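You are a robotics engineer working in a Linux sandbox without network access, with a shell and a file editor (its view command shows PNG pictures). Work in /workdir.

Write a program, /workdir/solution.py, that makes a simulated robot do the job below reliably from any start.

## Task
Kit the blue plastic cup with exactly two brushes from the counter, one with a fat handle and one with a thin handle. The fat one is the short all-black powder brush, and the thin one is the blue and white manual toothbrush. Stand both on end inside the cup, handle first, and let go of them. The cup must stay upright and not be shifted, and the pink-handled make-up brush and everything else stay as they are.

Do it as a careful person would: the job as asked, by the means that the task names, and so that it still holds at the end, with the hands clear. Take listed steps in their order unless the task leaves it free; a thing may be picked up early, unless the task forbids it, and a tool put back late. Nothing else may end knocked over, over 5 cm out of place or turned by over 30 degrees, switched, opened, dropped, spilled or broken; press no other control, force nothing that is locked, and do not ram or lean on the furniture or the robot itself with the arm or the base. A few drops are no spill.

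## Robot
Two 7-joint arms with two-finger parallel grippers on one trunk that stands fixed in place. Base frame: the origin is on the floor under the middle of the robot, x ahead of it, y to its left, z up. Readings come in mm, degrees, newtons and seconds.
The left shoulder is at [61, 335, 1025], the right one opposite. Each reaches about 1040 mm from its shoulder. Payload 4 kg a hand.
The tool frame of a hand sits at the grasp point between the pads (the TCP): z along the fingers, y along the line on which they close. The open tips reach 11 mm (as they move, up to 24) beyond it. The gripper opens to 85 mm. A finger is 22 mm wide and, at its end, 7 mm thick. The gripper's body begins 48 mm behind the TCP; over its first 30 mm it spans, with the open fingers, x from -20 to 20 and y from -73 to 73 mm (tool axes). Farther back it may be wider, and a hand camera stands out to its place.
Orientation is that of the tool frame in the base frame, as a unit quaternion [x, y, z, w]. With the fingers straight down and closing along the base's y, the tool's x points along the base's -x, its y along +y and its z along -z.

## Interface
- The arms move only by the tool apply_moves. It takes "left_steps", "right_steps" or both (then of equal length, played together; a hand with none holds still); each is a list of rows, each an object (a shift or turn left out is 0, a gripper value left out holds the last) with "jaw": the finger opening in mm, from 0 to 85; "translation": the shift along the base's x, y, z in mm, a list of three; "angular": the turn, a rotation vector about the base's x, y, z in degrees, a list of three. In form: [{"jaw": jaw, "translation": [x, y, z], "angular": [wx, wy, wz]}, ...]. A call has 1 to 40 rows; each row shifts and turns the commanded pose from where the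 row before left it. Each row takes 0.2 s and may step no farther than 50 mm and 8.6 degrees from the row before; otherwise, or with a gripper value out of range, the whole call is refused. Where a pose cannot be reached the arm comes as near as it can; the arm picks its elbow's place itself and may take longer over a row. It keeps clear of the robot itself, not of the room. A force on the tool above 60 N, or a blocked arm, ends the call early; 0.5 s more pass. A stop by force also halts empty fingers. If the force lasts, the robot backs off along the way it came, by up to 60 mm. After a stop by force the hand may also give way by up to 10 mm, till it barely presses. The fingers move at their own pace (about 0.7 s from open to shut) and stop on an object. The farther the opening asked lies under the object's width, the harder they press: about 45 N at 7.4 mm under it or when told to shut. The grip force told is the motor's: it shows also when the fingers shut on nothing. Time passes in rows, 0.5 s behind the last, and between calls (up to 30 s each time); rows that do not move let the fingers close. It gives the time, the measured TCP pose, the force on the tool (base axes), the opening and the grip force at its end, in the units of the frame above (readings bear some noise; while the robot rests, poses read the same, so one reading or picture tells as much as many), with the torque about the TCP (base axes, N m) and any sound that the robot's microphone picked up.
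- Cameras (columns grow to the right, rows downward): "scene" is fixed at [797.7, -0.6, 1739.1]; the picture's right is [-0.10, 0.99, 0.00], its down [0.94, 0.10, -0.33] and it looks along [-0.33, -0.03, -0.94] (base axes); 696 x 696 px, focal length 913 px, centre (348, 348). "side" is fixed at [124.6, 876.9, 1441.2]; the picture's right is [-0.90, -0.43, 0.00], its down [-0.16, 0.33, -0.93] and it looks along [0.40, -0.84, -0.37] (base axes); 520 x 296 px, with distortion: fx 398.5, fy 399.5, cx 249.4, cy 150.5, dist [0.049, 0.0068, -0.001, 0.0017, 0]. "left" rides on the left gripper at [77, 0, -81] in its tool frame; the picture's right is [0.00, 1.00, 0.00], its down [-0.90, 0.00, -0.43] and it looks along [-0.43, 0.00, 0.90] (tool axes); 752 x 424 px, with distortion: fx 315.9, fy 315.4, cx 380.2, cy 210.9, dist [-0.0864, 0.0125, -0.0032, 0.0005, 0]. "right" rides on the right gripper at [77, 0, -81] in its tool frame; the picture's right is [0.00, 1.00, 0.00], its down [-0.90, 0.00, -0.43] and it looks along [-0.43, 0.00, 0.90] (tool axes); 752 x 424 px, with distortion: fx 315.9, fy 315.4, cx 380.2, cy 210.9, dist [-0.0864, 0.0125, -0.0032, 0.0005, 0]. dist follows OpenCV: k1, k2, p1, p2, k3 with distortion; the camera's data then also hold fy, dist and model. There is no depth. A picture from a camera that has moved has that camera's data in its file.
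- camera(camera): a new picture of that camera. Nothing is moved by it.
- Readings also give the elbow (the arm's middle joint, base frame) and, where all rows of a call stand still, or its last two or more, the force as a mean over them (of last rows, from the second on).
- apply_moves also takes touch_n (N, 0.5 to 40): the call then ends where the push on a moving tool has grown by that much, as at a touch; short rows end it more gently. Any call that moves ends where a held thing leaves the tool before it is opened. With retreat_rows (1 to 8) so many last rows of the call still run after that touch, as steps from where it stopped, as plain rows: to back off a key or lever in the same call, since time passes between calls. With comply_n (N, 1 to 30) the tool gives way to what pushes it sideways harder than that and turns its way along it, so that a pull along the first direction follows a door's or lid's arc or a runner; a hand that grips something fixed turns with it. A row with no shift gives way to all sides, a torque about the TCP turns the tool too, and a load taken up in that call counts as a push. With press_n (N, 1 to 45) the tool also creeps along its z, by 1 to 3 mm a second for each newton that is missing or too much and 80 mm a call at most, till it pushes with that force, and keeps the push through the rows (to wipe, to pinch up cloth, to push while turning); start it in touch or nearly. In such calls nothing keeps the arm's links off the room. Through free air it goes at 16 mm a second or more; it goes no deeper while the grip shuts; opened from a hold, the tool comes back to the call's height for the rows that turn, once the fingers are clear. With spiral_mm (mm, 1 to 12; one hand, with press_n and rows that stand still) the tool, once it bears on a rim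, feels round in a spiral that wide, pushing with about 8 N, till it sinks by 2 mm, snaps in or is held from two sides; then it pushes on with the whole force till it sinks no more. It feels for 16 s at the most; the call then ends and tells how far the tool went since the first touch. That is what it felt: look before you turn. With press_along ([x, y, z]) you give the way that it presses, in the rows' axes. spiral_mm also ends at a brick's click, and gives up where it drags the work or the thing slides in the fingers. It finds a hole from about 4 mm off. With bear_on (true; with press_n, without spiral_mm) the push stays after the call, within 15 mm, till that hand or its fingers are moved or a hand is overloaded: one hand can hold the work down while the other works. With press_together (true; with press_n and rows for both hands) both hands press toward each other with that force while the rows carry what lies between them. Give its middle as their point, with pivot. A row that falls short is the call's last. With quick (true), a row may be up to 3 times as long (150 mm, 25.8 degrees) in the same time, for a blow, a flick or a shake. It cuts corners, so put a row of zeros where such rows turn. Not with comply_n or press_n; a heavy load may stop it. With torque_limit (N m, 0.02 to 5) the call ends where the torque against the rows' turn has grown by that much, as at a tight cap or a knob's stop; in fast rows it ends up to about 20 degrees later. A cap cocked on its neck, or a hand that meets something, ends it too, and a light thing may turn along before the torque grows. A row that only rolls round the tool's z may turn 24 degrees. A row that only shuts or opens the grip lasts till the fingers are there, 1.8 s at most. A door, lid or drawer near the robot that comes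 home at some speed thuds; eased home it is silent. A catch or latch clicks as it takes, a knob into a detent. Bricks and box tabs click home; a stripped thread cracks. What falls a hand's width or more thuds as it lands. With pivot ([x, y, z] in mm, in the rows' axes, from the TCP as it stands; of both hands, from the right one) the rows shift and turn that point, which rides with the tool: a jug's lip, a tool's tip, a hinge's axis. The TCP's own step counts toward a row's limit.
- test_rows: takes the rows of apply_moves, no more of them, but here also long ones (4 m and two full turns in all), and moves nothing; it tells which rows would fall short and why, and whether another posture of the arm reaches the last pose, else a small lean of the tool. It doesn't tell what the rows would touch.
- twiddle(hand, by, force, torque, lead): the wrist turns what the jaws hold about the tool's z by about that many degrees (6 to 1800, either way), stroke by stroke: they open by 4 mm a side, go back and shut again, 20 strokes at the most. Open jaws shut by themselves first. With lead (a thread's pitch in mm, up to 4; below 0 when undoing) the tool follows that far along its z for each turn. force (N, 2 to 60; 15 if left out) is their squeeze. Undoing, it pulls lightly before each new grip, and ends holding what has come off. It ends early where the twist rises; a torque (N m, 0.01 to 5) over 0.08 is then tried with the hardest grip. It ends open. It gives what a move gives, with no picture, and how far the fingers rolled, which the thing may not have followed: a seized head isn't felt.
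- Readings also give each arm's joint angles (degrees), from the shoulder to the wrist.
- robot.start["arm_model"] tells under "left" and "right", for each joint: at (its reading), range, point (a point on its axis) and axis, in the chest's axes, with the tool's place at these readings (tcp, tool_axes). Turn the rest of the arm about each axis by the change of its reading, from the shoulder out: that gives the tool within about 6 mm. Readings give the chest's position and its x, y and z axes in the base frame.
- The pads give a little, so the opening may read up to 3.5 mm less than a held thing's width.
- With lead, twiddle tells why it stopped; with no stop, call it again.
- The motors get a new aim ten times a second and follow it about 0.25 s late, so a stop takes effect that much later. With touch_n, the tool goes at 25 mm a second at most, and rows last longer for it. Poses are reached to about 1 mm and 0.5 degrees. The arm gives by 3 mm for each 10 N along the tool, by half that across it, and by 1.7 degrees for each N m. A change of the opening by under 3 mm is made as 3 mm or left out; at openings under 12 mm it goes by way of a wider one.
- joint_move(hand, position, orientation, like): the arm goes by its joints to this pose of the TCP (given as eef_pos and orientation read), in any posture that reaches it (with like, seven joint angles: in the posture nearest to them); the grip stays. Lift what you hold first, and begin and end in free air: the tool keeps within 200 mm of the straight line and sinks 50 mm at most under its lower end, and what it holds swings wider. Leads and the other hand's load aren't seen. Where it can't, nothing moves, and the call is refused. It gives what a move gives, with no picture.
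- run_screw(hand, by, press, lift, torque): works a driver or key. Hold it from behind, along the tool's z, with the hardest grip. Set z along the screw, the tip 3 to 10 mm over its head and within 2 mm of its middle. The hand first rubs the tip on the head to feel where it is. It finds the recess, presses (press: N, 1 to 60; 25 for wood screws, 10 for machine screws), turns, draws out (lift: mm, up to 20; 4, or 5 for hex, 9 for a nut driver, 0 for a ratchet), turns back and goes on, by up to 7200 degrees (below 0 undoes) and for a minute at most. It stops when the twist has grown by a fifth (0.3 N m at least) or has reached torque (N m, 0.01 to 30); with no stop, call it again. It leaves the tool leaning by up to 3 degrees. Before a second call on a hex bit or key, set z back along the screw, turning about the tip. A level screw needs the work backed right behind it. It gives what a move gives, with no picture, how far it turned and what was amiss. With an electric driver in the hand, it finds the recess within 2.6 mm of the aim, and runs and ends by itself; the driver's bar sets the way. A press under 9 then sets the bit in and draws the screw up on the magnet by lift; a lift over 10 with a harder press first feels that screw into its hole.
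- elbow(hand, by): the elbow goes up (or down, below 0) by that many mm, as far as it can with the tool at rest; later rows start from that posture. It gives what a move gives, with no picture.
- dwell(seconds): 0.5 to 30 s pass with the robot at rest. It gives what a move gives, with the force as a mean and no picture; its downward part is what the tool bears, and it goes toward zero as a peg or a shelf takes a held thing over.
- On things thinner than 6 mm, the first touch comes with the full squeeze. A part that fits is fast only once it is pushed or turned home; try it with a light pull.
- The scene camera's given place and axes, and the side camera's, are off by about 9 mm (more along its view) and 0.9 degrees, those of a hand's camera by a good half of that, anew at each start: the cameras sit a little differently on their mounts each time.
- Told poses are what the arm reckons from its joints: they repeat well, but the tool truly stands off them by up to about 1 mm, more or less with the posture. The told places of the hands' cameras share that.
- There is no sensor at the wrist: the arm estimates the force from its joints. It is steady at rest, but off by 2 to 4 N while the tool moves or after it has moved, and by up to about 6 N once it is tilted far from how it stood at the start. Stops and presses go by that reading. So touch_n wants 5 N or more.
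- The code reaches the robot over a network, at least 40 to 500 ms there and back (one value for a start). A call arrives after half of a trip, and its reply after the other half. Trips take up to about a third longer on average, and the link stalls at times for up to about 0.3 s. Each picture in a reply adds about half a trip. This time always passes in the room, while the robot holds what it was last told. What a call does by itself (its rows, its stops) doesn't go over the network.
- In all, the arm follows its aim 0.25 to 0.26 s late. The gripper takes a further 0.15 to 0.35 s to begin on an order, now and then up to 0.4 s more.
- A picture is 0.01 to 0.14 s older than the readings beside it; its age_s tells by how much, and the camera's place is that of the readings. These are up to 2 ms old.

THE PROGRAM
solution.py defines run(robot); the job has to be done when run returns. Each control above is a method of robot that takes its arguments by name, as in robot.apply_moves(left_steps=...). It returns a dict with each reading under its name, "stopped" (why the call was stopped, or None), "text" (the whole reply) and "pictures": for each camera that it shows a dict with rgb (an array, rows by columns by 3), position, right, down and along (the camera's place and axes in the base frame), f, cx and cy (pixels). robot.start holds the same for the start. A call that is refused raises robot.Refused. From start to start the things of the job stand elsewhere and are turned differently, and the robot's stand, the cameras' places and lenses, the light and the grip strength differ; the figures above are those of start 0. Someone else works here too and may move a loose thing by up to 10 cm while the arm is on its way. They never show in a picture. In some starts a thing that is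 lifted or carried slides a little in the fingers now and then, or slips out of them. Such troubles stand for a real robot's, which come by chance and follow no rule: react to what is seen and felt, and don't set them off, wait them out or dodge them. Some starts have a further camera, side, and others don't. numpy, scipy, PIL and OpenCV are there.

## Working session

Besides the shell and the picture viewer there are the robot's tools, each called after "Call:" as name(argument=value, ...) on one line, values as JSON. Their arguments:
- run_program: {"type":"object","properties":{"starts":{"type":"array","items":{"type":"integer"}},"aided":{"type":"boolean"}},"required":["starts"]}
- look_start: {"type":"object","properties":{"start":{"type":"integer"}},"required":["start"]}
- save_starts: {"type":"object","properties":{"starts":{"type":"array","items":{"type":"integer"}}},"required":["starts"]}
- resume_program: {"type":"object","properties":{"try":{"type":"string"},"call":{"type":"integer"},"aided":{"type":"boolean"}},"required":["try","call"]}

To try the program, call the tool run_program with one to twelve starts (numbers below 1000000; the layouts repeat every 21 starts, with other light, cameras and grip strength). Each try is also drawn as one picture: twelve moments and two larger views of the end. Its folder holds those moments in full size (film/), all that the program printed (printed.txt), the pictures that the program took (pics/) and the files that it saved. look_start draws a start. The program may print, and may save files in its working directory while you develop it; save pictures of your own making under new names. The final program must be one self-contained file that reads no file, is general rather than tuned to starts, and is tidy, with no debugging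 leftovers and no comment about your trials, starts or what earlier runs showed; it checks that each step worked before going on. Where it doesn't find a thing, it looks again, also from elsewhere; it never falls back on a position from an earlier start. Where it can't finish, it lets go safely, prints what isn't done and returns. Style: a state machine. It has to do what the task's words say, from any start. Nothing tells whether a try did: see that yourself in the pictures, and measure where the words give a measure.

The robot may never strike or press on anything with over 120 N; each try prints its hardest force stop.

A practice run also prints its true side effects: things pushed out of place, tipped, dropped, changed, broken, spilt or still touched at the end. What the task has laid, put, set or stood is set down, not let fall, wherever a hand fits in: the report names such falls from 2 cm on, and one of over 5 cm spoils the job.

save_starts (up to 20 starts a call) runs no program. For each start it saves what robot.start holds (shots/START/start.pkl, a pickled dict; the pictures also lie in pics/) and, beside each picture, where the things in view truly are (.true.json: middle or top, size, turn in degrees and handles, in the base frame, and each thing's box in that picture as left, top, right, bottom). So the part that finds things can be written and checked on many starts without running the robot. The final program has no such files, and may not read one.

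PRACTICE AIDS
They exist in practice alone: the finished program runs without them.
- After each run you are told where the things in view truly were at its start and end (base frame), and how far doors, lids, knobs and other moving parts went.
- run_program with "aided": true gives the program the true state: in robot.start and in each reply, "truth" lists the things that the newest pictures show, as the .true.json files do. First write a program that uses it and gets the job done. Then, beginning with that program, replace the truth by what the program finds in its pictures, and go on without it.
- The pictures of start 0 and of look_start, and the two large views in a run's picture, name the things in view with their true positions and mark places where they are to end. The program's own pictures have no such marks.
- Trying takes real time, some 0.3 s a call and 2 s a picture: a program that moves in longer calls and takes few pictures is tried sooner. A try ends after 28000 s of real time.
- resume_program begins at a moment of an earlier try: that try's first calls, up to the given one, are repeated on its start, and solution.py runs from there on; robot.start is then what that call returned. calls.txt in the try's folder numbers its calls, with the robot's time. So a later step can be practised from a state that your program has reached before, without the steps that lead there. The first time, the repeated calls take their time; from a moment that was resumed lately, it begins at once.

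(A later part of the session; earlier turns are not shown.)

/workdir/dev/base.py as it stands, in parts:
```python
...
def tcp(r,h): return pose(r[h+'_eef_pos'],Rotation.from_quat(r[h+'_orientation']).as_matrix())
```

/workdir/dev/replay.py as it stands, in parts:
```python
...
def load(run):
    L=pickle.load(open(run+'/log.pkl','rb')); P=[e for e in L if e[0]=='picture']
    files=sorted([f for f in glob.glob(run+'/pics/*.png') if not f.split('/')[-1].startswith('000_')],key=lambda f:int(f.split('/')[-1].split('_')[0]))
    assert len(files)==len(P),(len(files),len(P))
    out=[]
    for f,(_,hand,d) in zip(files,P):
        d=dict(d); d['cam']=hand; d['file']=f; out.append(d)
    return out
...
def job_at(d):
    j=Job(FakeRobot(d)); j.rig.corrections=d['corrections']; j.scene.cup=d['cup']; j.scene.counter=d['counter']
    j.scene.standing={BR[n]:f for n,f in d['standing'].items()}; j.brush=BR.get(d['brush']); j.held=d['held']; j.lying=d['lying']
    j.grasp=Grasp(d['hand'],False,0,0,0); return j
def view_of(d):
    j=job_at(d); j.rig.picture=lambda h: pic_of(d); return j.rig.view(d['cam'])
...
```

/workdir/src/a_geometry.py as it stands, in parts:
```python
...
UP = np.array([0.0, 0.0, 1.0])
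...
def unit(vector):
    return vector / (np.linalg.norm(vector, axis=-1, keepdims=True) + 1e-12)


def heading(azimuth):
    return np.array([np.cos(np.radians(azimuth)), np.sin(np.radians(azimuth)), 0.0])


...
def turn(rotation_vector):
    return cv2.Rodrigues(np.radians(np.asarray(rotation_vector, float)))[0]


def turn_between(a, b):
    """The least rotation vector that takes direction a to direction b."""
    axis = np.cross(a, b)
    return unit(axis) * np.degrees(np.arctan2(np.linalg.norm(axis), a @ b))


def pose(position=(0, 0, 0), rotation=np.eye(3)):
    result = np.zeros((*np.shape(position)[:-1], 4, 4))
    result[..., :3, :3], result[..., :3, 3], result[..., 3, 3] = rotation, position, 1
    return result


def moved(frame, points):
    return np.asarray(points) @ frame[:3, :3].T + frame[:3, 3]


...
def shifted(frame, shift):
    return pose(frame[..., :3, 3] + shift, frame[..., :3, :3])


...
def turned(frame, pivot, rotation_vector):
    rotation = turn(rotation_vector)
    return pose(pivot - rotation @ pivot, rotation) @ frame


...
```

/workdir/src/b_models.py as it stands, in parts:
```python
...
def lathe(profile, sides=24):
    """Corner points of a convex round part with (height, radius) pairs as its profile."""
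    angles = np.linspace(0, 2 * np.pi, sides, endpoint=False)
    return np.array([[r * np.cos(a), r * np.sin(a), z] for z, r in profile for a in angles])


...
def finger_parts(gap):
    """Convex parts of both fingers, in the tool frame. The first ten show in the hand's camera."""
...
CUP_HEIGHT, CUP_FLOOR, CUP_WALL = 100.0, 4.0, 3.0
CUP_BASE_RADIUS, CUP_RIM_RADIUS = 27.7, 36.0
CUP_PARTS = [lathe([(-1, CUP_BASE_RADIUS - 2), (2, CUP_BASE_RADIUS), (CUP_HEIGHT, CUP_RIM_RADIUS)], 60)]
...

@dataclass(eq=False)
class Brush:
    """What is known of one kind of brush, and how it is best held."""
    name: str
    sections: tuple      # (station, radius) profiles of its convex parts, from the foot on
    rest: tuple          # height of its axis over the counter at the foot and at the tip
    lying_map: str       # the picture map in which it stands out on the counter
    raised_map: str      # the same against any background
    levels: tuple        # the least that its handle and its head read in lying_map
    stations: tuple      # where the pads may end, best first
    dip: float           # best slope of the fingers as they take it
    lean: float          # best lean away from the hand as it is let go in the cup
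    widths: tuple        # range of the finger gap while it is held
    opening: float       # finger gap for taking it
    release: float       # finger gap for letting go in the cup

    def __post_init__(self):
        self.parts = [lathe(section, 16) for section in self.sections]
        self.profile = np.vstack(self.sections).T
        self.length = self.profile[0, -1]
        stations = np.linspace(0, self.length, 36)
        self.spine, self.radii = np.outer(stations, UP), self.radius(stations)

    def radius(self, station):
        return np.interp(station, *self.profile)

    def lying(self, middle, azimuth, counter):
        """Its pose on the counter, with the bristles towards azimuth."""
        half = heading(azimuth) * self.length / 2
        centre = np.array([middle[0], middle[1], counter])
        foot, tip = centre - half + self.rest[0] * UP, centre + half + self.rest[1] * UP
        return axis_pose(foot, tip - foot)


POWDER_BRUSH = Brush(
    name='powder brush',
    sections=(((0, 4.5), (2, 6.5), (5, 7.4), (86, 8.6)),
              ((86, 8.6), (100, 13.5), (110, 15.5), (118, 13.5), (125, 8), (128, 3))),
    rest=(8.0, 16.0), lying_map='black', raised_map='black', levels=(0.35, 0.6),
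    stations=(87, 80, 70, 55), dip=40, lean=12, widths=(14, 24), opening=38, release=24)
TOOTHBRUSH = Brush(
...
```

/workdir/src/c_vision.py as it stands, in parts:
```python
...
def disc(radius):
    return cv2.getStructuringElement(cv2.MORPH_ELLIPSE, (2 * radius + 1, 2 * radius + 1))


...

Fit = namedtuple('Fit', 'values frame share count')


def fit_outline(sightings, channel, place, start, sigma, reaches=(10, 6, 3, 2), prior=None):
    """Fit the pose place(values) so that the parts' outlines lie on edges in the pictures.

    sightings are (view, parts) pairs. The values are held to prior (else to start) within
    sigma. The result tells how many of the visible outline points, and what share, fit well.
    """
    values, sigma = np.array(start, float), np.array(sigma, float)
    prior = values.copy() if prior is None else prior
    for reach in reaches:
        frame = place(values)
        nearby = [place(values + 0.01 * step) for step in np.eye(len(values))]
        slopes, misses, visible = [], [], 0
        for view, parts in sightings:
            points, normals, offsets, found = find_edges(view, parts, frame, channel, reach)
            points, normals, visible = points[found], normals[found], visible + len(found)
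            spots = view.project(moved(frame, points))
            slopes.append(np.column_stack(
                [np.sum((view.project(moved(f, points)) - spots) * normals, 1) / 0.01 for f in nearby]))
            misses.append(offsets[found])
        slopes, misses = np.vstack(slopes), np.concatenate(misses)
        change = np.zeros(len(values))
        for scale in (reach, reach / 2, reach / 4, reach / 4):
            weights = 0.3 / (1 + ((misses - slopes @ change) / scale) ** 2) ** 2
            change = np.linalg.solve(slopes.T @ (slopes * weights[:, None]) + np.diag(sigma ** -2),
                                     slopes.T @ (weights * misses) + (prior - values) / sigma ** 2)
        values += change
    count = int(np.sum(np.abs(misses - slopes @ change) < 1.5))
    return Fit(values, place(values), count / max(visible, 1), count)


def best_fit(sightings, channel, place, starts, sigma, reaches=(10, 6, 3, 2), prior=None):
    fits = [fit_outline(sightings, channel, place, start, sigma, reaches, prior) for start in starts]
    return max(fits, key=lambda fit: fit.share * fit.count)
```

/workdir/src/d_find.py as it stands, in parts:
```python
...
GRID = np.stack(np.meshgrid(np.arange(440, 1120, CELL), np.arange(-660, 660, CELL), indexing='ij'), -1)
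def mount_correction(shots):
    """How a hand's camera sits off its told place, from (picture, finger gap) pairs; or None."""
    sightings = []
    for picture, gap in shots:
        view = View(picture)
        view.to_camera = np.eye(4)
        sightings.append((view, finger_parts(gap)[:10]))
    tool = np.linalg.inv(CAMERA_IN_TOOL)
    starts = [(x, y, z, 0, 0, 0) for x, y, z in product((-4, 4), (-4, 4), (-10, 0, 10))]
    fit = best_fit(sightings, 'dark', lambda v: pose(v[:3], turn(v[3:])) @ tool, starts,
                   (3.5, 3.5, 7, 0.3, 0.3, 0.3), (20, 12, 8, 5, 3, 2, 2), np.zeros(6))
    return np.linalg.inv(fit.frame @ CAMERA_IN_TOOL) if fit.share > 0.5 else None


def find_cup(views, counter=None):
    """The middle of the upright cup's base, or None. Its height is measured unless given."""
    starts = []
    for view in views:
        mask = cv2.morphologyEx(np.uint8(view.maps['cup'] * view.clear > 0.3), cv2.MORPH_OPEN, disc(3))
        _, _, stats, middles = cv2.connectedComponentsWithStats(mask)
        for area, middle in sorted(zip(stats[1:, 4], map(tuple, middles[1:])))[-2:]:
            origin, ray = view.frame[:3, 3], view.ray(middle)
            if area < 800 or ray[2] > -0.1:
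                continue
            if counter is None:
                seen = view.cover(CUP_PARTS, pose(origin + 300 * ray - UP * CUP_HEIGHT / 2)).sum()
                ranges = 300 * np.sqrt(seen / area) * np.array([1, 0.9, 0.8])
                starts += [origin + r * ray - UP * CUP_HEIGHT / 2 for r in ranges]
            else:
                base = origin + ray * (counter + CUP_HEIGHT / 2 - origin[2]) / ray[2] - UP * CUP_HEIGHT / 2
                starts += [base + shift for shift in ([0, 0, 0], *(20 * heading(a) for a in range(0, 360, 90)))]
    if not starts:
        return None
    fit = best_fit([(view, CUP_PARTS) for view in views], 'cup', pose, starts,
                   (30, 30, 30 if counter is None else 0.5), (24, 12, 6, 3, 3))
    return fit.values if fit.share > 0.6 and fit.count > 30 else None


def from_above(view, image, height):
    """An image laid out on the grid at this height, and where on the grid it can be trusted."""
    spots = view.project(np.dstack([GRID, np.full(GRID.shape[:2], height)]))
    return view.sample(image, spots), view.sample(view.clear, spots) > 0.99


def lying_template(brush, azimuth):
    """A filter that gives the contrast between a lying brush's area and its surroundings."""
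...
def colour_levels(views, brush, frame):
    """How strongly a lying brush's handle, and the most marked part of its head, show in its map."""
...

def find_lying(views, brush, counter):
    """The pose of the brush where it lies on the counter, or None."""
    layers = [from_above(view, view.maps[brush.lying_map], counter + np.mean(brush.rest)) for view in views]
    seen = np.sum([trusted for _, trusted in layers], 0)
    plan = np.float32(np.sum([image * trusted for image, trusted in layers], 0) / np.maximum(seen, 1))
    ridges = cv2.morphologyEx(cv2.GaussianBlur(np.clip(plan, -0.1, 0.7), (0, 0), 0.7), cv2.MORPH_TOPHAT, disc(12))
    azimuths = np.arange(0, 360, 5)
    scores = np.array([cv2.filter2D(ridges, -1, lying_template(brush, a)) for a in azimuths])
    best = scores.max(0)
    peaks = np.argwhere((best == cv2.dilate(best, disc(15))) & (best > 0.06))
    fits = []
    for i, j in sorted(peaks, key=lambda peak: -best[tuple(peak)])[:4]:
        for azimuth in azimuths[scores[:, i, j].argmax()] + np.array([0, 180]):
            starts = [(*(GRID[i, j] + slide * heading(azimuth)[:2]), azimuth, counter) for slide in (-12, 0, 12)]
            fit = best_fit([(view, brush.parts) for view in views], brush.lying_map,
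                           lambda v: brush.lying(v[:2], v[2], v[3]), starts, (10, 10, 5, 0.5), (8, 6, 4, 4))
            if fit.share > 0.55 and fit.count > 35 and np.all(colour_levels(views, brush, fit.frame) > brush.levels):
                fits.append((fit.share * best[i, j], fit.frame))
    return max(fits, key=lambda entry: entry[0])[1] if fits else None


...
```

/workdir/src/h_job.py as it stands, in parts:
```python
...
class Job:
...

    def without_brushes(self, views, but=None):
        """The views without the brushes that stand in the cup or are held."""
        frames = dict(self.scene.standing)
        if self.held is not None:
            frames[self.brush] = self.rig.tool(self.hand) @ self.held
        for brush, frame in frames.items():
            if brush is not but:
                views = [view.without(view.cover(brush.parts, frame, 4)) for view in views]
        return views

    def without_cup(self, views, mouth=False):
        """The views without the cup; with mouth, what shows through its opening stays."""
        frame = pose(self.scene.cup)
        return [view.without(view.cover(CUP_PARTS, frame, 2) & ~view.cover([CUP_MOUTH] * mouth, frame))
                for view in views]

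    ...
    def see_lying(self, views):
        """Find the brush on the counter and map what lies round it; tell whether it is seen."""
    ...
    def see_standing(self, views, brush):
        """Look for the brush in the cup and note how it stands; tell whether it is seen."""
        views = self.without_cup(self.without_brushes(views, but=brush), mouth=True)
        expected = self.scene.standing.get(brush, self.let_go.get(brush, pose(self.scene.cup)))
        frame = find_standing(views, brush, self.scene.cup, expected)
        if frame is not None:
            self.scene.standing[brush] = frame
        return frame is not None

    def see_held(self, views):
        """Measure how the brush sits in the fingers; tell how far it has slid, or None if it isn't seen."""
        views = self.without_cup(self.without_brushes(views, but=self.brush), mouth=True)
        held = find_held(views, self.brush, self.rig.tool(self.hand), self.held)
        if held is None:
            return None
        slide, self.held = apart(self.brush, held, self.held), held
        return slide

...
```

View /workdir/view/m.png

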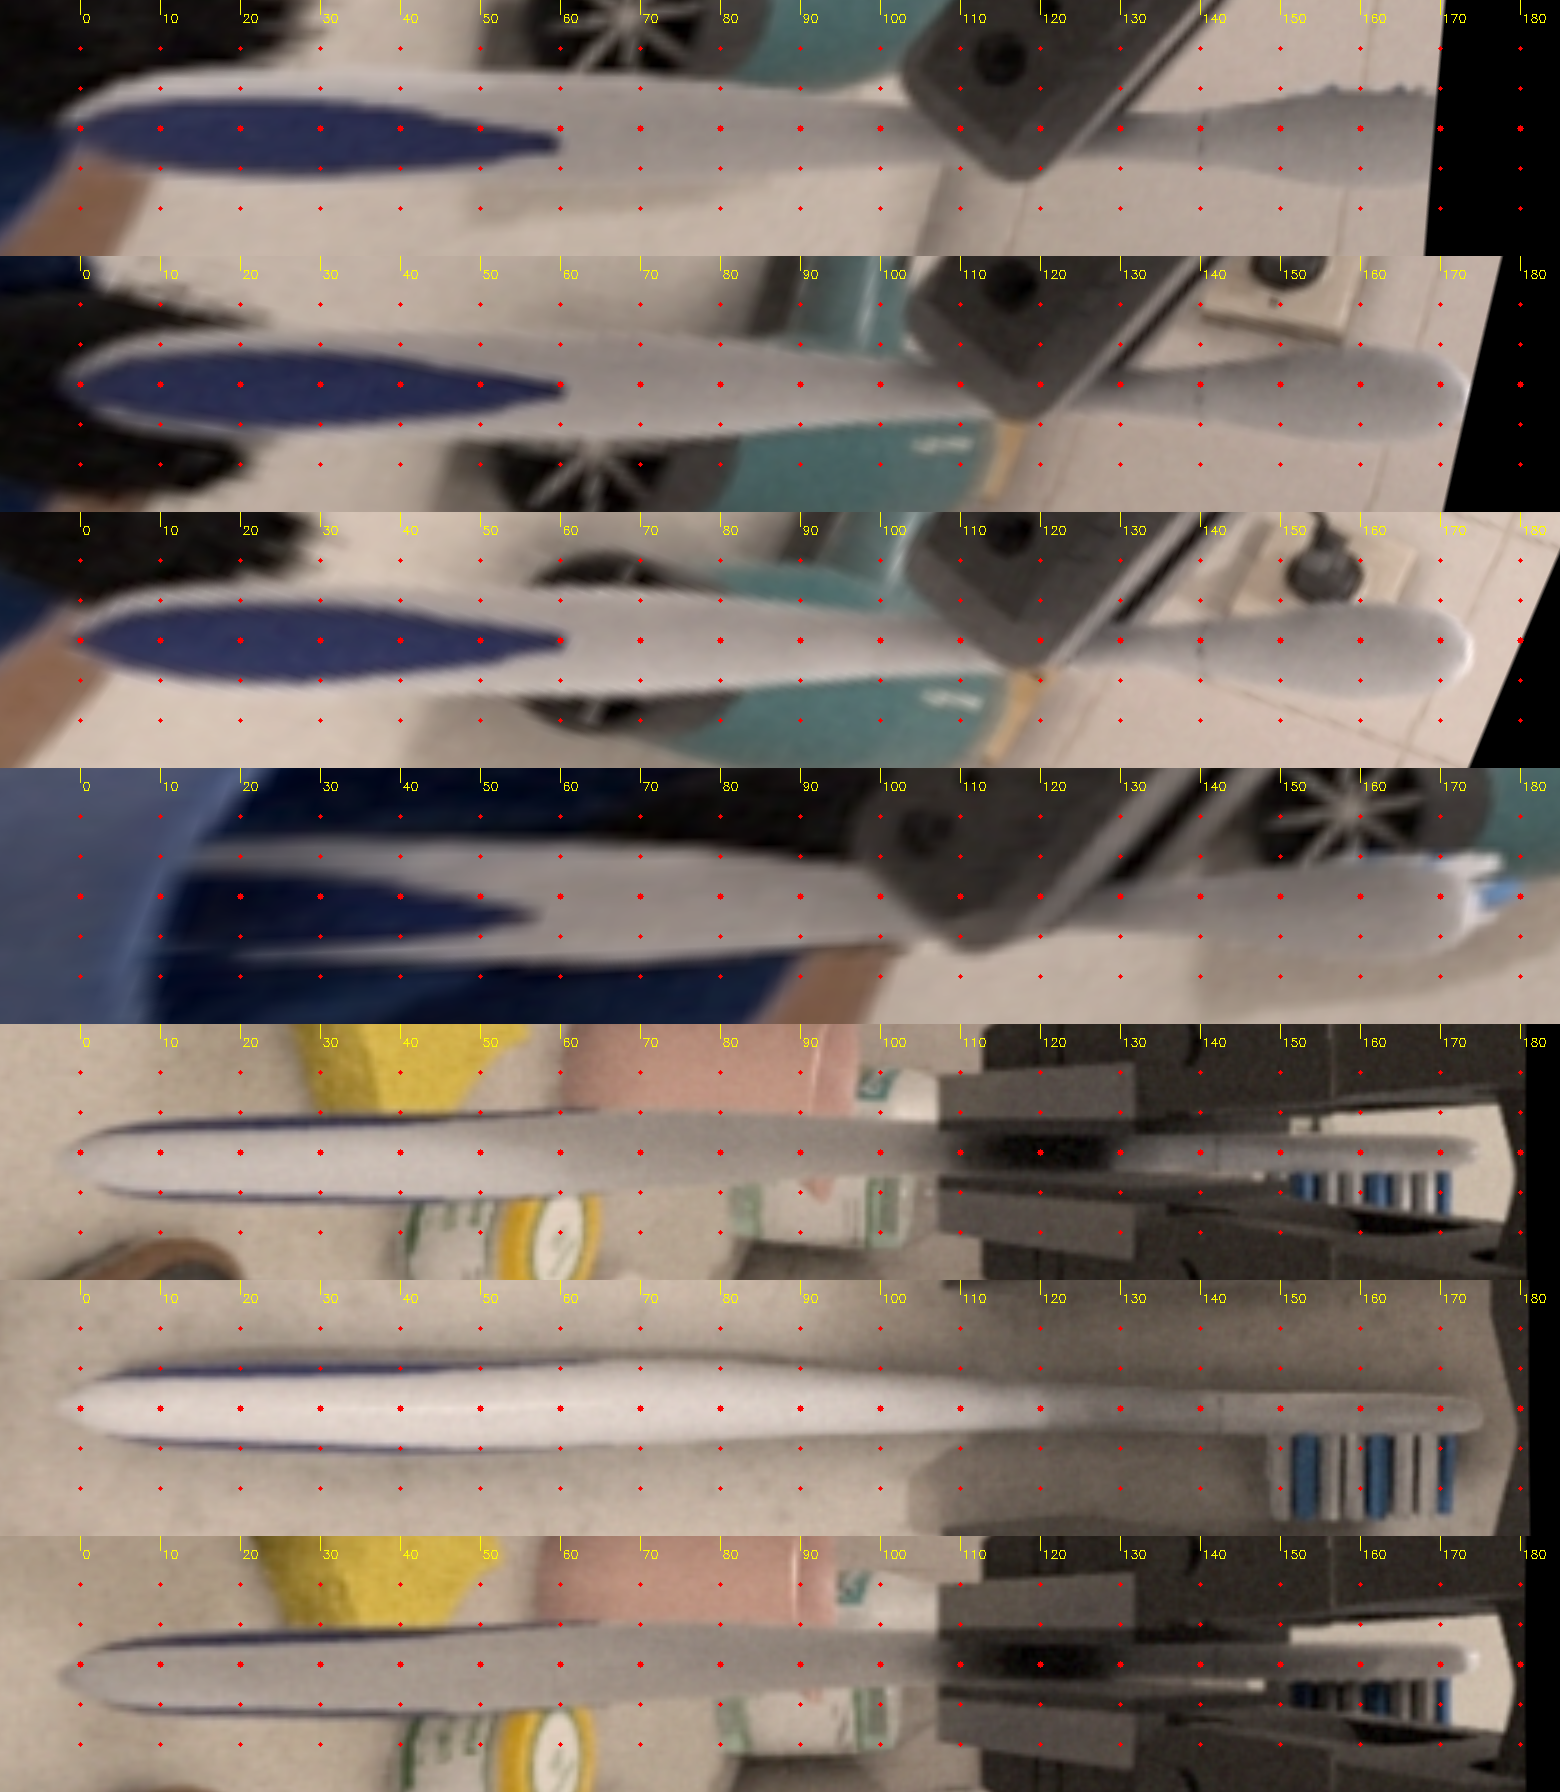

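```bash
cd /workdir; cp -r src src_v1; python3 - <<'E'
import re
def sub(f,a,b,n=1):
    s=open(f).read(); assert s.count(a)>=1,(f,a); open(f,'w').write(s.replace(a,b) if n==0 else s.replace(a,b,n))
f='src/b_models.py'
sub(f,'''    """Corner points of a convex round part with (height, radius) pairs as its profile."""
    angles = np.linspace(0, 2 * np.pi, sides, endpoint=False)
    return np.array([[r * np.cos(a), r * np.sin(a), z] for z, r in profile for a in angles])
''','''    """Corner points of a convex part, from its rings: (z, radius) or (z, radius along x, radius along y)."""
    angles = np.linspace(0, 2 * np.pi, sides, endpoint=False)
    return np.array([[r[0] * np.cos(a), r[-1] * np.sin(a), z] for z, *r in profile for a in angles])
''')
s=open(f).read(); i=s.index('@dataclass(eq=False)')
s=s[:i]+'''@dataclass(eq=False)
class Brush:
    """What is known of one kind of brush, and how it is best held."""
    name: str
    sections: tuple      # the rings of its convex parts, from the foot on
    inlay: tuple         # (x, y, z) on the edge of the dark patch on each broad face, if it has one
    rolls: tuple         # turns about its axis in which it may lie, and that look different
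    rest: tuple          # height of its axis over the counter at the foot and at the tip
    lying_map: str       # the picture map in which it stands out on the counter
    raised_map: str      # the same against any background
    levels: tuple        # the least that its handle and its head read in lying_map
    stations: tuple      # how far from the foot the pads may end, best first
    dip: float           # best slope of the fingers as they take it
    lean: float          # best lean away from the hand as it is let go in the cup
    widths: tuple        # range of the finger gap while it is held
    opening: float       # finger gap for taking it
    release: float       # finger gap for letting go in the cup

    def __post_init__(self):
        self.parts = [lathe(section, 16) for section in self.sections]
        self.profile = np.vstack(self.sections).T[:2]
        self.length = self.profile[0, -1]
        stations = np.linspace(0, self.length, 36)
        self.spine, self.radii = np.outer(stations, UP), self.radius(stations)

    def radius(self, station):
        return np.interp(station, *self.profile)

    def lying(self, middle, azimuth, counter, roll=0):
        """Its pose on the counter, with the bristles towards azimuth."""
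        foot = np.array([middle[0], middle[1], counter + self.rest[0]]) - heading(azimuth) * self.length / 2
        rise = np.degrees((self.rest[1] - self.rest[0]) / self.length)
        return pose(foot, turn(UP * azimuth) @ turn([0, 90 - rise, 0]) @ turn(UP * roll))


POWDER_BRUSH = Brush(
    name='powder brush',
    sections=(((0, 4.5), (2, 6.5), (5, 7.4), (86, 8.6)),
              ((86, 8.6), (100, 13.5), (110, 15.5), (118, 13.5), (125, 8), (128, 3))),
    inlay=(), rolls=(0,), rest=(8.0, 16.0), lying_map='black', raised_map='black', levels=(0.35, 0.6),
    stations=(87, 80, 70, 55), dip=40, lean=12, widths=(14, 24), opening=38, release=24)
TOOTHBRUSH = Brush(
    name='toothbrush',
    sections=(((-1, 1.5, 1.2), (5, 4.4, 3.8), (15, 6.1, 4.9), (35, 6.8, 5.4), (62, 6.6, 5.5), (82, 5.8, 5.0),
               (102, 4.3, 4.0), (122, 2.8, 2.9)),
              ((122, 2.8, 2.9), (134, 2.7, 2.5)),
              ((134, 2.7, 2.5), (150, 5.1, 2.3), (160, 5.7, 2.2), (168, 4.9, 2.1), (173, 1.8, 1.5))),
    inlay=((0.5, 2.6, 2), (3.3, 3.4, 10), (4.8, 3.8, 24), (4.4, 4.2, 38), (2.6, 5.0, 52), (0.5, 5.5, 64)),
    rolls=(0, 90), rest=(6.5, 6.5), lying_map='blue', raised_map='colour', levels=(0.1, 0.6),
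    stations=(128, 135, 118, 95, 70, 50), dip=48, lean=4, widths=(2.5, 17), opening=27, release=20)
BRUSHES = (POWDER_BRUSH, TOOTHBRUSH)


'''
open(f,'w').write(s)

f='src/c_vision.py'
sub(f,"Fit = namedtuple('Fit', 'values frame share count')","Fit = namedtuple('Fit', 'values frame share count score')")
sub(f,"def fit_outline(sightings, channel, place, start, sigma, reaches=(10, 6, 3, 2), prior=None):","def fit_outline(sightings, place, start, sigma, reaches, prior=None):")
sub(f,'''    sightings are (view, parts) pairs. The values are held to prior (else to start) within
    sigma. The result tells how many of the visible outline points, and what share, fit well.
''','''    sightings(pose) lists what to match, as (view, parts, map). The values are held to prior
    (else to start) within sigma. The result tells how many of the visible outline points,
    and what share of them, fit well.
''')
sub(f,"for view, parts in sightings:","for view, parts, channel in sightings(frame):")
sub(f,'''    return Fit(values, place(values), count / max(visible, 1), count)
''','''    share = count / max(visible, 1)
    return Fit(values, place(values), share, count, share * count)
''')
s=open(f).read(); i=s.index('def best_fit')
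s=s[:i]+'''def best_fit(sightings, place, starts, sigma, reaches, prior=None):
    fits = [fit_outline(sightings, place, start, sigma, reaches, prior) for start in starts]
    return max(fits, key=lambda fit: fit.score)


'''
open(f,'w').write(s)

f='src/d_find.py'
s=open(f).read().lstrip('\n'); open(f,'w').write(s)
sub(f,"sightings.append((view, finger_parts(gap)[:10]))","sightings.append((view, finger_parts(gap)[:10], 'dark'))")
sub(f,"fit = best_fit(sightings, 'dark', lambda v: pose(v[:3], turn(v[3:])) @ tool, starts,","fit = best_fit(lambda _: sightings, lambda v: pose(v[:3], turn(v[3:])) @ tool, starts,")
sub(f,"fit = best_fit([(view, CUP_PARTS) for view in views], 'cup', pose, starts,","fit = best_fit(lambda _: [(view, CUP_PARTS, 'cup') for view in views], pose, starts,")
s=open(f).read(); i=s.index('def find_lying')
s=s[:i]+'''def brush_sightings(views, brush, channel):
    """What to match of a brush in a given pose: its outline, and the inlay where that faces a camera."""
    def sightings(frame):
        for view in views:
            yield view, brush.parts, channel
            facing = unit(view.frame[:3, 3] - frame[:3, 3]) @ frame[:3, 1]
            if brush.inlay and abs(facing) > 0.4:
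                yield view, [np.vstack([np.multiply(brush.inlay, (x, np.sign(facing), 1)) for x in (-1, 1)])], 'dark'
    return sightings


def find_lying(views, brush, counter):
    """The pose of the brush where it lies on the counter, or None."""
    layers = [from_above(view, view.maps[brush.lying_map], counter + np.mean(brush.rest)) for view in views]
    seen = np.sum([trusted for _, trusted in layers], 0)
    plan = np.float32(np.sum([image * trusted for image, trusted in layers], 0) / np.maximum(seen, 1))
    ridges = cv2.morphologyEx(cv2.GaussianBlur(np.clip(plan, -0.1, 0.7), (0, 0), 0.7), cv2.MORPH_TOPHAT, disc(12))
    azimuths = np.arange(0, 360, 5)
    scores = np.array([cv2.filter2D(ridges, -1, lying_template(brush, a)) for a in azimuths])
    best = scores.max(0)
    peaks = np.argwhere((best == cv2.dilate(best, disc(15))) & (best > 0.06))
    fits = []
    for i, j in sorted(peaks, key=lambda peak: -best[tuple(peak)])[:4]:
        for azimuth in azimuths[scores[:, i, j].argmax()] + np.array([0, 180]):
            starts = [(*(GRID[i, j] + slide * heading(azimuth)[:2]), azimuth, counter, roll)
                      for slide in (-12, 0, 12) for roll in brush.rolls]
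            fit = best_fit(brush_sightings(views, brush, brush.lying_map), lambda v: brush.lying(v[:2], *v[2:]),
                           starts, (10, 10, 5, 0.5, 1), (8, 6, 4, 3))
            if fit.share > 0.5 and fit.count > 35 and np.all(colour_levels(views, brush, fit.frame) > brush.levels):
                fits.append((fit.share * best[i, j], fit.frame))
    return max(fits, key=lambda entry: entry[0])[1] if fits else None


def lies_at(view, brush, lying):
    """Whether the brush still lies in this pose."""
    fit = fit_outline(brush_sightings([view], brush, brush.lying_map), lambda v: shifted(lying, v), (0, 0, 0),
                      (3, 3, 1), (10, 6, 5))
    return fit.share > 0.4 and np.linalg.norm(fit.values) < 5


def find_held(views, brush, tool, held):
    """The brush's pose in the tool frame: held, slightly mended, unless another fits clearly better; or None."""
    pivot = moved(held, UP * (held[:3, 2] @ (UP * 15 - held[:3, 3])))

    def place(values):
        frame = turned(held @ pose(UP * values[3], turn(UP * values[7])), pivot, values[:3])
        return tool @ shifted(frame, values[4:7])

    sightings = brush_sightings(views, brush, brush.raised_map)
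    same = fit_outline(sightings, place, np.zeros(8), (1, 1, 1, 1.5, 1, 0.7, 1, 3), (4, 3, 2, 2))
    starts = [(0, angle, 0, slide, 0, 0, 0, roll)
              for angle in range(-48, 49, 6) for slide in (-9, 0, 9) for roll in brush.rolls]
    slid = best_fit(sightings, place, starts, (1.5, 6, 1.5, 6, 2, 0.7, 2, 3), (7, 5, 3, 2))
    fit = slid if slid.score > 1.15 * same.score else same
    return np.linalg.inv(tool) @ fit.frame if fit.share > 0.5 and fit.count > 25 else None


def find_standing(views, brush, cup, expected):
    """The brush's pose where it stands on its foot in the cup, or None."""
    def place(values):
        foot = cup + (values[0], values[1], CUP_FLOOR + values[4])
        swing = turn_between(expected[:3, 2], unit(cup + (values[2], values[3], CUP_HEIGHT) - foot))
        return pose(foot, turn(swing) @ expected[:3, :3] @ turn(UP * values[5]))

    foot = (expected[:3, 3] - cup)[:2]
    rims = [(CUP_RIM_RADIUS - CUP_WALL - brush.radius(CUP_HEIGHT)) * heading(a)[:2] for a in range(0, 360, 15)]
    rims.append((moved(expected, UP * CUP_HEIGHT) - cup)[:2])
    sightings, sigma = brush_sightings(views, brush, brush.raised_map), (3, 3, 10, 10, 1.5, 20)
    same = best_fit(sightings, place, [(*foot, *rim, 0, roll) for rim in rims for roll in brush.rolls],
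                    sigma, (8, 5, 4, 3))
    slid = best_fit(sightings, place, [(*-0.6 * rim, *rim, 0, 0) for rim in rims], sigma, (8, 5, 4, 3))
    fit = slid if slid.score > 1.15 * same.score else same
    inside = np.hypot(*fit.values[:2]) < CUP_BASE_RADIUS and np.hypot(*fit.values[2:4]) < CUP_RIM_RADIUS
    return fit.frame if inside and fit.share > 0.45 and fit.count > 25 else None
'''
open(f,'w').write(s)
f='src/h_job.py'
sub(f,"        views = self.without_cup(self.without_brushes(views, but=self.brush), mouth=True)\n        held = find_held(views,","        held = find_held(self.without_cup(views, mouth=True),")
sub(f,"        views = self.without_cup(self.without_brushes(views, but=brush), mouth=True)\n","")
sub(f,"frame = find_standing(views, brush,","frame = find_standing(self.without_cup(views, mouth=True), brush,")
sub(f,"def without_brushes(self, views, but=None):","def without_brushes(self, views):")
sub(f,"""            if brush is not but:
                views = [view""","""            views = [view""")
E
cat > dev/t12.py <<'E'
exec(open('/workdir/dev/replay.py').read())
D=load('runs/010_start13'); ims=[]
held=D[21]['held']
z=held[:3,2]; y=np.array([0,1.,0]); y=unit(y-z*(y@z)); x=np.cross(y,z); H=pose(held[:3,3],np.column_stack([x,y,z]))
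last=[]; _b=best_fit; _f=fit_outline
def best_fit(*a,**k):
    r=_b(*a,**k); last.append(r); return r
rng=np.random.default_rng(0)
for i in range(21,55,2):
    j=job_at(D[i]); views=[view_of(D[i]),view_of(D[i+1])]
    out=[]
    for ang,sl in ((0,0),(rng.uniform(-25,25),rng.uniform(-10,10)),(rng.choice([-3,3]),0),(0,rng.choice([-5,5]))):
        j.held=turned(H@pose(UP*sl),np.array([0,0,15.]),(0,ang,0)); t=time.time(); r=j.see_held(views); t=time.time()-t
        out.append(f'{r and round(r,1)} {moved(np.linalg.inv(H),j.held[:3,3])} {last[-1].share:.2f}/{last[-1].count}')
    print(i,D[i]['state'],' | '.join(out),round(t,1))
E
python3 dev/t12.py
```

```text
21 AIM 0.9 [-0.73  0.03  0.49] 0.82/193 | 16.5 [-0.54  0.02  2.96] 0.80/192 | 7.4 [-1.07 -0.01  1.27] 0.83/197 | 5.9 [-1.04  0.03  0.82] 0.81/193 1.3
23 LOWER 1.8 [-1.12 -0.21  1.43] 0.77/123 | 50.0 [ 0.04 -0.13  1.08] 0.78/127 | 5.4 [-1.26 -0.09  1.59] 0.82/132 | 3.9 [-0.07 -0.1   1.24] 0.83/135 1.2
25 AIM 1.0 [-0.2   0.25  0.79] 0.85/199 | 10.7 [-0.61  0.24  1.23] 0.85/199 | 5.2 [-1.34  0.22  0.93] 0.84/198 | 3.6 [-1.01  0.26  1.53] 0.86/205 1.5
27 LOWER 0.9 [0.39 0.62 0.49] 0.77/126 | 43.6 [-0.87  1.15  1.03] 0.73/123 | 2.9 [-3.91  0.71  1.07] 0.71/120 | 10.5 [1.41 1.35 5.28] 0.68/120 1.3
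29 AIM 0.7 [-0.17  0.51  0.26] 0.84/201 | 40.7 [-0.31  0.53  0.22] 0.83/200 | 5.1 [-1.35  0.5   0.43] 0.84/201 | 3.6 [-0.43  0.49  1.54] 0.85/201 1.4
31 AIM 0.8 [0.   0.51 0.39] 0.84/202 | 34.4 [-0.26  0.51  1.07] 0.85/203 | 6.7 [-0.29  0.51  1.01] 0.84/204 | 4.6 [-0.17  0.53  0.46] 0.84/202 1.4
33 AIM 1.3 [-0.15  0.93  0.9 ] 0.86/204 | 21.6 [-0.37  0.93  1.05] 0.86/204 | 6.8 [-0.36  0.94  1.07] 0.86/204 | 6.2 [-0.39  0.92  1.07] 0.85/200 1.4
35 AIM 0.9 [-0.13  0.78  0.41] 0.84/200 | 39.4 [-0.39  0.69  1.88] 0.81/196 | 5.5 [-1.03  0.7   0.73] 0.82/197 | 3.2 [-0.32  0.69  1.93] 0.82/199 1.4
37 AIM 1.1 [-0.39  0.94  0.36] 0.82/201 | 12.2 [-0.8   0.93  0.86] 0.83/202 | 7.2 [-0.73  0.81  2.  ] 0.82/201 | 4.6 [-1.2   0.91  0.67] 0.83/203 1.4
39 AIM 0.7 [-0.13  0.65  0.24] 0.80/197 | 49.2 [-0.29  0.59  1.87] 0.81/199 | 5.6 [-0.86  0.61  0.24] 0.80/197 | 5.2 [-0.14  0.71 -0.15] 0.82/197 1.4
41 LOWER 1.5 [-0.82  1.02  0.81] 0.77/129 | 19.1 [-1.49  1.15  0.97] 0.76/128 | 5.2 [-1.42  1.2   0.97] 0.75/127 | 6.2 [-1.37  1.15  0.95] 0.76/128 1.2
43 AIM 1.0 [-0.42  0.84 -0.47] 0.85/203 | 22.9 [-0.56  0.86 -0.66] 0.86/204 | 7.1 [-0.58  0.86 -0.61] 0.85/203 | 4.5 [-0.57  0.85 -0.63] 0.85/203 1.4
45 AIM 1.3 [-0.22  1.11  0.59] 0.84/200 | 7.1 [-0.4   1.1   1.09] 0.84/202 | 6.8 [-0.37  1.11  0.75] 0.84/201 | 1.4 [-0.13  1.13  4.15] 0.84/200 1.4
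47 AIM 1.2 [-0.27  0.86  0.83] 0.84/206 | 15.4 [-0.42  0.84  1.02] 0.83/202 | 6.9 [-0.43  0.84  1.8 ] 0.84/203 | 5.5 [-0.31  0.88  0.41] 0.85/204 1.3
49 AIM 1.0 [0.01 0.72 0.64] 0.79/190 | 11.1 [-0.09  0.79  0.7 ] 0.79/191 | 5.8 [-0.68  0.73  0.7 ] 0.79/190 | 5.7 [-0.05  0.78  0.66] 0.79/192 1.4
51 AIM 1.2 [0.02 1.21 0.11] 0.76/190 | 42.6 [-0.34  1.15  1.22] 0.76/190 | 5.7 [-0.95  1.18  0.95] 0.77/192 | 2.4 [-0.27  1.14  2.9 ] 0.78/195 1.6
53 AIM 0.5 [0.03 0.45 0.13] 0.85/204 | 43.2 [-0.2   0.35  1.84] 0.84/198 | 6.5 [-0.12  0.44  1.06] 0.82/198 | 3.3 [-0.41  0.43  1.8 ] 0.83/197 1.5
```

```bash
cd /workdir; cat dev/t5.py; cat > dev/t13.py <<'E'
exec(open('/workdir/dev/replay.py').read())
D=load('runs/010_start13'); ims=[]
last=[]; _b=best_fit
def best_fit(*a,**k):
    r=_b(*a,**k); last.append(r); return r
j=job_at(D[12]); letgo=tcp(D[13]['readings'],'right')
L=pickle.load(open('runs/010_start13/log.pkl','rb'))
rel=[e for e in L if e[0]=='apply_moves' and e[1].get('right_steps')==[{'jaw':24.0}]][0][2]
LG=tcp(rel,'right')@D[12]['held']; print(LG[:3,3]-D[13]['cup'],LG[:3,2])
for idx in [(13,14,15),(13,14),(15,),(16,17),(17,),(21,22),(23,24),(33,34),(49,50),(51,52)]:
    j=job_at(D[idx[0]]); j.scene.standing={}; j.let_go={POWDER_BRUSH:LG}; last.clear(); t=time.time()
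    r=j.see_standing([view_of(D[i]) for i in idx],POWDER_BRUSH); T=D[idx[-1]]['truth']['powder brush']
    print(idx,r,[(f.values,round(f.share,2),f.count) for f in last],moved(last[0].frame,UP*64)-T['centre'],round(time.time()-t,1))
for idx,b in [((4,5),POWDER_BRUSH),((6,),POWDER_BRUSH),((7,),POWDER_BRUSH),((16,17),TOOTHBRUSH),((18,),TOOTHBRUSH),((19,),TOOTHBRUSH),((20,),TOOTHBRUSH)]:
    j=job_at(D[idx[0]]); j.brush=b; j.scene.cup=D[21]['cup']; j.scene.counter=860.; last.clear(); t=time.time()
    r=j.see_lying([view_of(D[i]) for i in idx]); T=D[idx[-1]]['truth'][b.name]
    print(idx,r,[(round(f.values[4]),round(f.share,2),f.count) for f in last],moved(j.lying,UP*b.length/2)-T['centre'],round(time.time()-t,1))
E
python3 dev/t13.py; python3 dev/t5.py 2>&1 | cut -c1-230
```

```text
exec(open('/workdir/dev/base.py').read())
import os
CAL=pickle.load(open('dev/cal.pkl','rb')) if os.path.exists('dev/cal.pkl') else {}
def views_of(run,gap85=True):
    S=shots(run); S=S[-5:]; out=[]
    for h in('left','right'):
        if (run,h) not in CAL: CAL[run,h]=mount_correction([(p,r[h+'_finger_gap']) for c,p,r,t in S if c==h])
        c,p,r,t=[s for s in S if s[0]==h][0 if gap85 else 1]
        v=View(p,CAL[run,h]); out.append(v.without(v.cover(finger_parts(r[h+'_finger_gap']),tcp(r,h),4)))
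    return out,{k:v for s in S for k,v in s[3].items()}
if __name__=='__main__':
  _bf=best_fit; last=[]
  def best_fit(*a,**k):
    f=_bf(*a,**k); last.append(f); return f
  for run in sorted(glob.glob('runs/008*')):
    V,T=views_of(run); t0=time.time(); last.clear()
    cup=find_cup(V); s=f"{run[9:]:8s} cup {cup-T['plastic cup']['centre']+(0,0,50)} {last[-1].share:.2f} {time.time()-t0:.1f}s"
    V=[v.without(v.cover(CUP_PARTS,pose(cup),4)) for v in V]
    for b in BRUSHES:
        t0=time.time(); last.clear(); f=find_lying(V,b,cup[2])
        s+=f" | {None if f is None else (moved(f,(0,0,b.length/2))-T[b.name]['centre']).round(1)} {None if f is None else round(azimuth_of(f[:3,2]),1)} {[(round(l.share,2),*colour_levels(V,b,l.frame).round(2).astype(float).round(2).tolist()) for l in last if l.share>.45]} {time.time()-t0:.1f}s"
    print(s)
  pickle.dump(CAL,open('dev/cal.pkl','wb'))
[-5.33 -6.35  8.49] [0.16 0.13 0.98]
(13, 14, 15) True [(array([-4.01, -4.48, 16.15, 11.55,  1.95, -0.97]), 0.54, 62), (array([-3.8 , -8.84, 16.29, 11.46,  2.13,  6.8 ]), 0.53, 62)] [0.07 1.24 1.38] 0.7
(13, 14) True [(array([-3.61, -5.56, 17.37, 11.89,  1.7 , -8.66]), 0.72, 53), (array([-3.74, -8.97, 16.76, 11.95,  2.13, -6.59]), 0.65, 50)] [0.92 1.02 0.88] 0.5
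(15,) False [(array([-5.28, -6.27, 15.52, 10.86,  0.04, -3.03]), 0.38, 13), (array([-11.5 ,  -2.75,  14.99,  11.14,   0.  ,   1.47]), 0.44, 16)] [-1.07 -0.06 -0.64] 0.3
(16, 17) True [(array([ -2.99,  -3.45,  17.64,  11.68,   1.02, -10.16]), 0.62, 46), (array([-5.98, -3.42, 17.7 , 11.67,  1.29,  0.97]), 0.62, 46)] [0.17 0.31 0.88] 0.5
(17,) True [(array([-4.54, -3.71, 18.75, 11.74, -0.01, -0.43]), 0.5, 23), (array([ -6.1 , -11.02,  19.44,  11.62,   0.27,   4.54]), 0.6, 28)] [ 0.1   0.09 -0.5 ] 0.3
(21, 22) True [(array([-6.02, -3.67, 15.84, 12.34,  0.74,  3.79]), 0.59, 29), (array([-7.32, -6.74, 16.14, 12.22,  1.24,  5.23]), 0.59, 29)] [-0.11  0.46  0.24] 0.4
(23, 24) True [(array([-4.17, -3.66, 18.93, 11.32,  0.27, -9.22]), 0.58, 45), (array([-8.05, -3.49, 19.84, 10.87,  1.13,  3.81]), 0.57, 46)] [ 1.22 -0.3  -0.95] 0.5
(33, 34) True [(array([-4.84, -3.78, 19.51, 13.15,  0.72,  0.83]), 0.57, 28), (array([-7.14, -6.97, 20.44, 12.68,  1.14,  1.08]), 0.6, 30)] [ 1.49  0.86 -0.92] 0.4
(49, 50) True [(array([-3.9 , -3.16, 17.58, 11.91,  1.31, -5.14]), 0.48, 29), (array([-6.07, -2.93, 17.27, 11.95,  1.47, -5.66]), 0.46, 28)] [0.48 0.26 0.2 ] 0.5
(51, 52) False [(array([-5.48, -3.84, 14.1 , 12.51,  0.24,  0.9 ]), 0.53, 21), (array([ -2.99, -10.89,  15.75,  13.29,   0.28,  -1.89]), 0.53, 20)] [-1.99  0.35 -0.68] 0.4
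(4, 5) True [(0, 0.86, 124), (0, 0.32, 46), (0, 0.3, 17), (0, 0.36, 27), (0, 0.2, 8), (0, 0.2, 9), (0, 0.26, 32), (0, 0.11, 12)] [-3.81 -0.83 -0.25] 0.9
(6,) True [(0, 0.97, 69), (0, 0.55, 39), (0, 0.36, 17), (0, 0.27, 13), (0, 0.33, 16), (0, 0.3, 13), (0, 0.38, 26), (0, 0.26, 17)] [-4.68 -0.9   0.02] 0.7
(7,) True [(0, 0.91, 115), (0, 0.4, 51), (0, 0.19, 18), (0, 0.26, 18), (0, 0.48, 55), (0, 0.3, 33), (0, 0.95, 19), (0, 0.26, 10)] [-2.34 -0.4   0.02] 0.7
(16, 17) True [(0, 0.85, 138), (90, 0.45, 98), (0, 0.7, 7), (90, 0.75, 6), (90, 0.45, 9), (0, 0.29, 12), (90, 0.1, 12), (90, 0.09, 13)] [1.66 0.34 0.49] 1.4
(18,) True [(0, 0.26, 23), (0, 0.29, 28), (0, 0.91, 71), (90, 0.46, 52), (0, 0.21, 24), (90, 0.21, 23), (0, 0.22, 14), (0, 0.22, 14)] [ 3.22 -0.75  0.5 ] 1.0
(19,) True [(0, 0.8, 112), (0, 0.45, 63)] [3.1  0.49 0.5 ] 0.8
(20,) True [(0, 0.74, 134), (0, 0.38, 69)] [ 3.43 -7.37  0.48] 0.8
start1   cup [ 1.    0.81 -0.05] 0.94 0.1s | [-2.6  0.8 -0.3] 179.7 [(0.71, 0.51, 0.87)] 0.7s | [  4.3 -11.3   0.5] 89.9 [(0.81, 0.31, 1.13), (0.54, 0.31, 0.43)] 1.1s
start11  cup [-0.31  0.44 -0.42] 0.96 0.1s | [-2.2  0.   0. ] -179.9 [(0.85, 0.5, 0.78)] 0.7s | [ 2.9 -1.9  0.1] 90.1 [(0.87, 0.26, 1.11), (0.49, 0.22, 0.35), (0.73, 0.0, 0.0), (0.82, 0.0, 1.06)] 1.2s
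start14  cup [-0.13  0.89  0.37] 0.96 0.1s | [-1.5  0.1  0.8] -179.6 [(0.82, 0.5, 0.83)] 0.7s | [ 3.1 -1.7  0.9] 90.4 [(0.81, 0.27, 1.19), (0.54, 0.3, 0.33)] 1.1s
start16  cup [-0.08  0.78 -0.56] 0.99 0.1s | [-3.8  1.  -0.2] -179.8 [(0.93, 0.53, 0.85)] 0.7s | [ 2.7  1.4 -0. ] 90.1 [(0.89, 0.3, 1.08)] 0.9s
start18  cup [0.07 1.43 0.03] 0.92 0.1s | [-2.6  0.3  0.1] -179.7 [(0.92, 0.53, 0.82)] 0.7s | [ 2.6 -0.7  0.5] 90.1 [(0.84, 0.29, 1.05), (0.49, 0.24, 0.41)] 0.8s
start19  cup [ 0.57 -0.61  0.36] 0.99 0.1s | [-1.9 -0.5  0.7] -179.8 [(0.92, 0.51, 0.81)] 0.7s | [ 3.6 -3.4  0.9] 90.3 [(0.88, 0.29, 1.03), (0.48, 0.28, 0.3)] 1.1s
start2   cup [-0.41 -2.37  2.88] 0.92 0.1s | [-2.1 -0.9  2.5] -179.9 [(0.92, 0.52, 0.8)] 0.7s | [ 2.9 -2.   3.4] 90.2 [(0.9, 0.29, 1.19), (0.47, 0.22, 0.37)] 0.8s
start20  cup [0.16 0.11 0.17] 0.97 0.1s | [-2.1 -0.6  0.3] -179.8 [(0.94, 0.53, 0.82)] 0.7s | [3.4 0.6 0.7] 90.1 [(0.87, 0.31, 0.91), (0.49, 0.27, 0.34)] 0.8s
start3   cup [-0.37  0.51 -0.37] 0.99 0.1s | [-3.1 -0.2 -0. ] -179.8 [(0.95, 0.52, 0.78)] 0.7s | [ 2.9 -0.2  0.1] 90.1 [(0.9, 0.31, 0.93), (0.5, 0.29, 0.28)] 0.8s
start5   cup [ 0.14 -0.63  0.87] 0.95 0.1s | [-2.4 -0.6  1. ] -179.9 [(0.94, 0.53, 0.81)] 0.7s | [  3.7 -10.6   1.4] 90.2 [(0.86, 0.3, 1.03), (0.5, 0.28, 0.24)] 0.8s
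start7   cup [-0.06 -0.21  0.1 ] 0.93 0.1s | [-2.9 -0.3  0. ] 180.0 [(0.8, 0.51, 0.86)] 0.7s | [ 3.1 -1.7  0.6] 90.3 [(0.86, 0.33, 1.27), (0.53, 0.3, 0.41)] 1.1s
start8   cup [-0.03  0.36  0.42] 0.98 0.0s | [-2.4 -0.5  0.7] -179.9 [(0.89, 0.5, 0.8)] 0.7s | [ 3.5 -1.8  0.9] 90.4 [(0.87, 0.26, 1.03), (0.52, 0.31, 0.36)] 1.0s/workdir/src/e_scene.py:9: RuntimeWarning: overflow encountered in multiply
  return cv2.distanceTransform(np.uint8(~mask), cv2.DIST_L2, 5) * CELL
```

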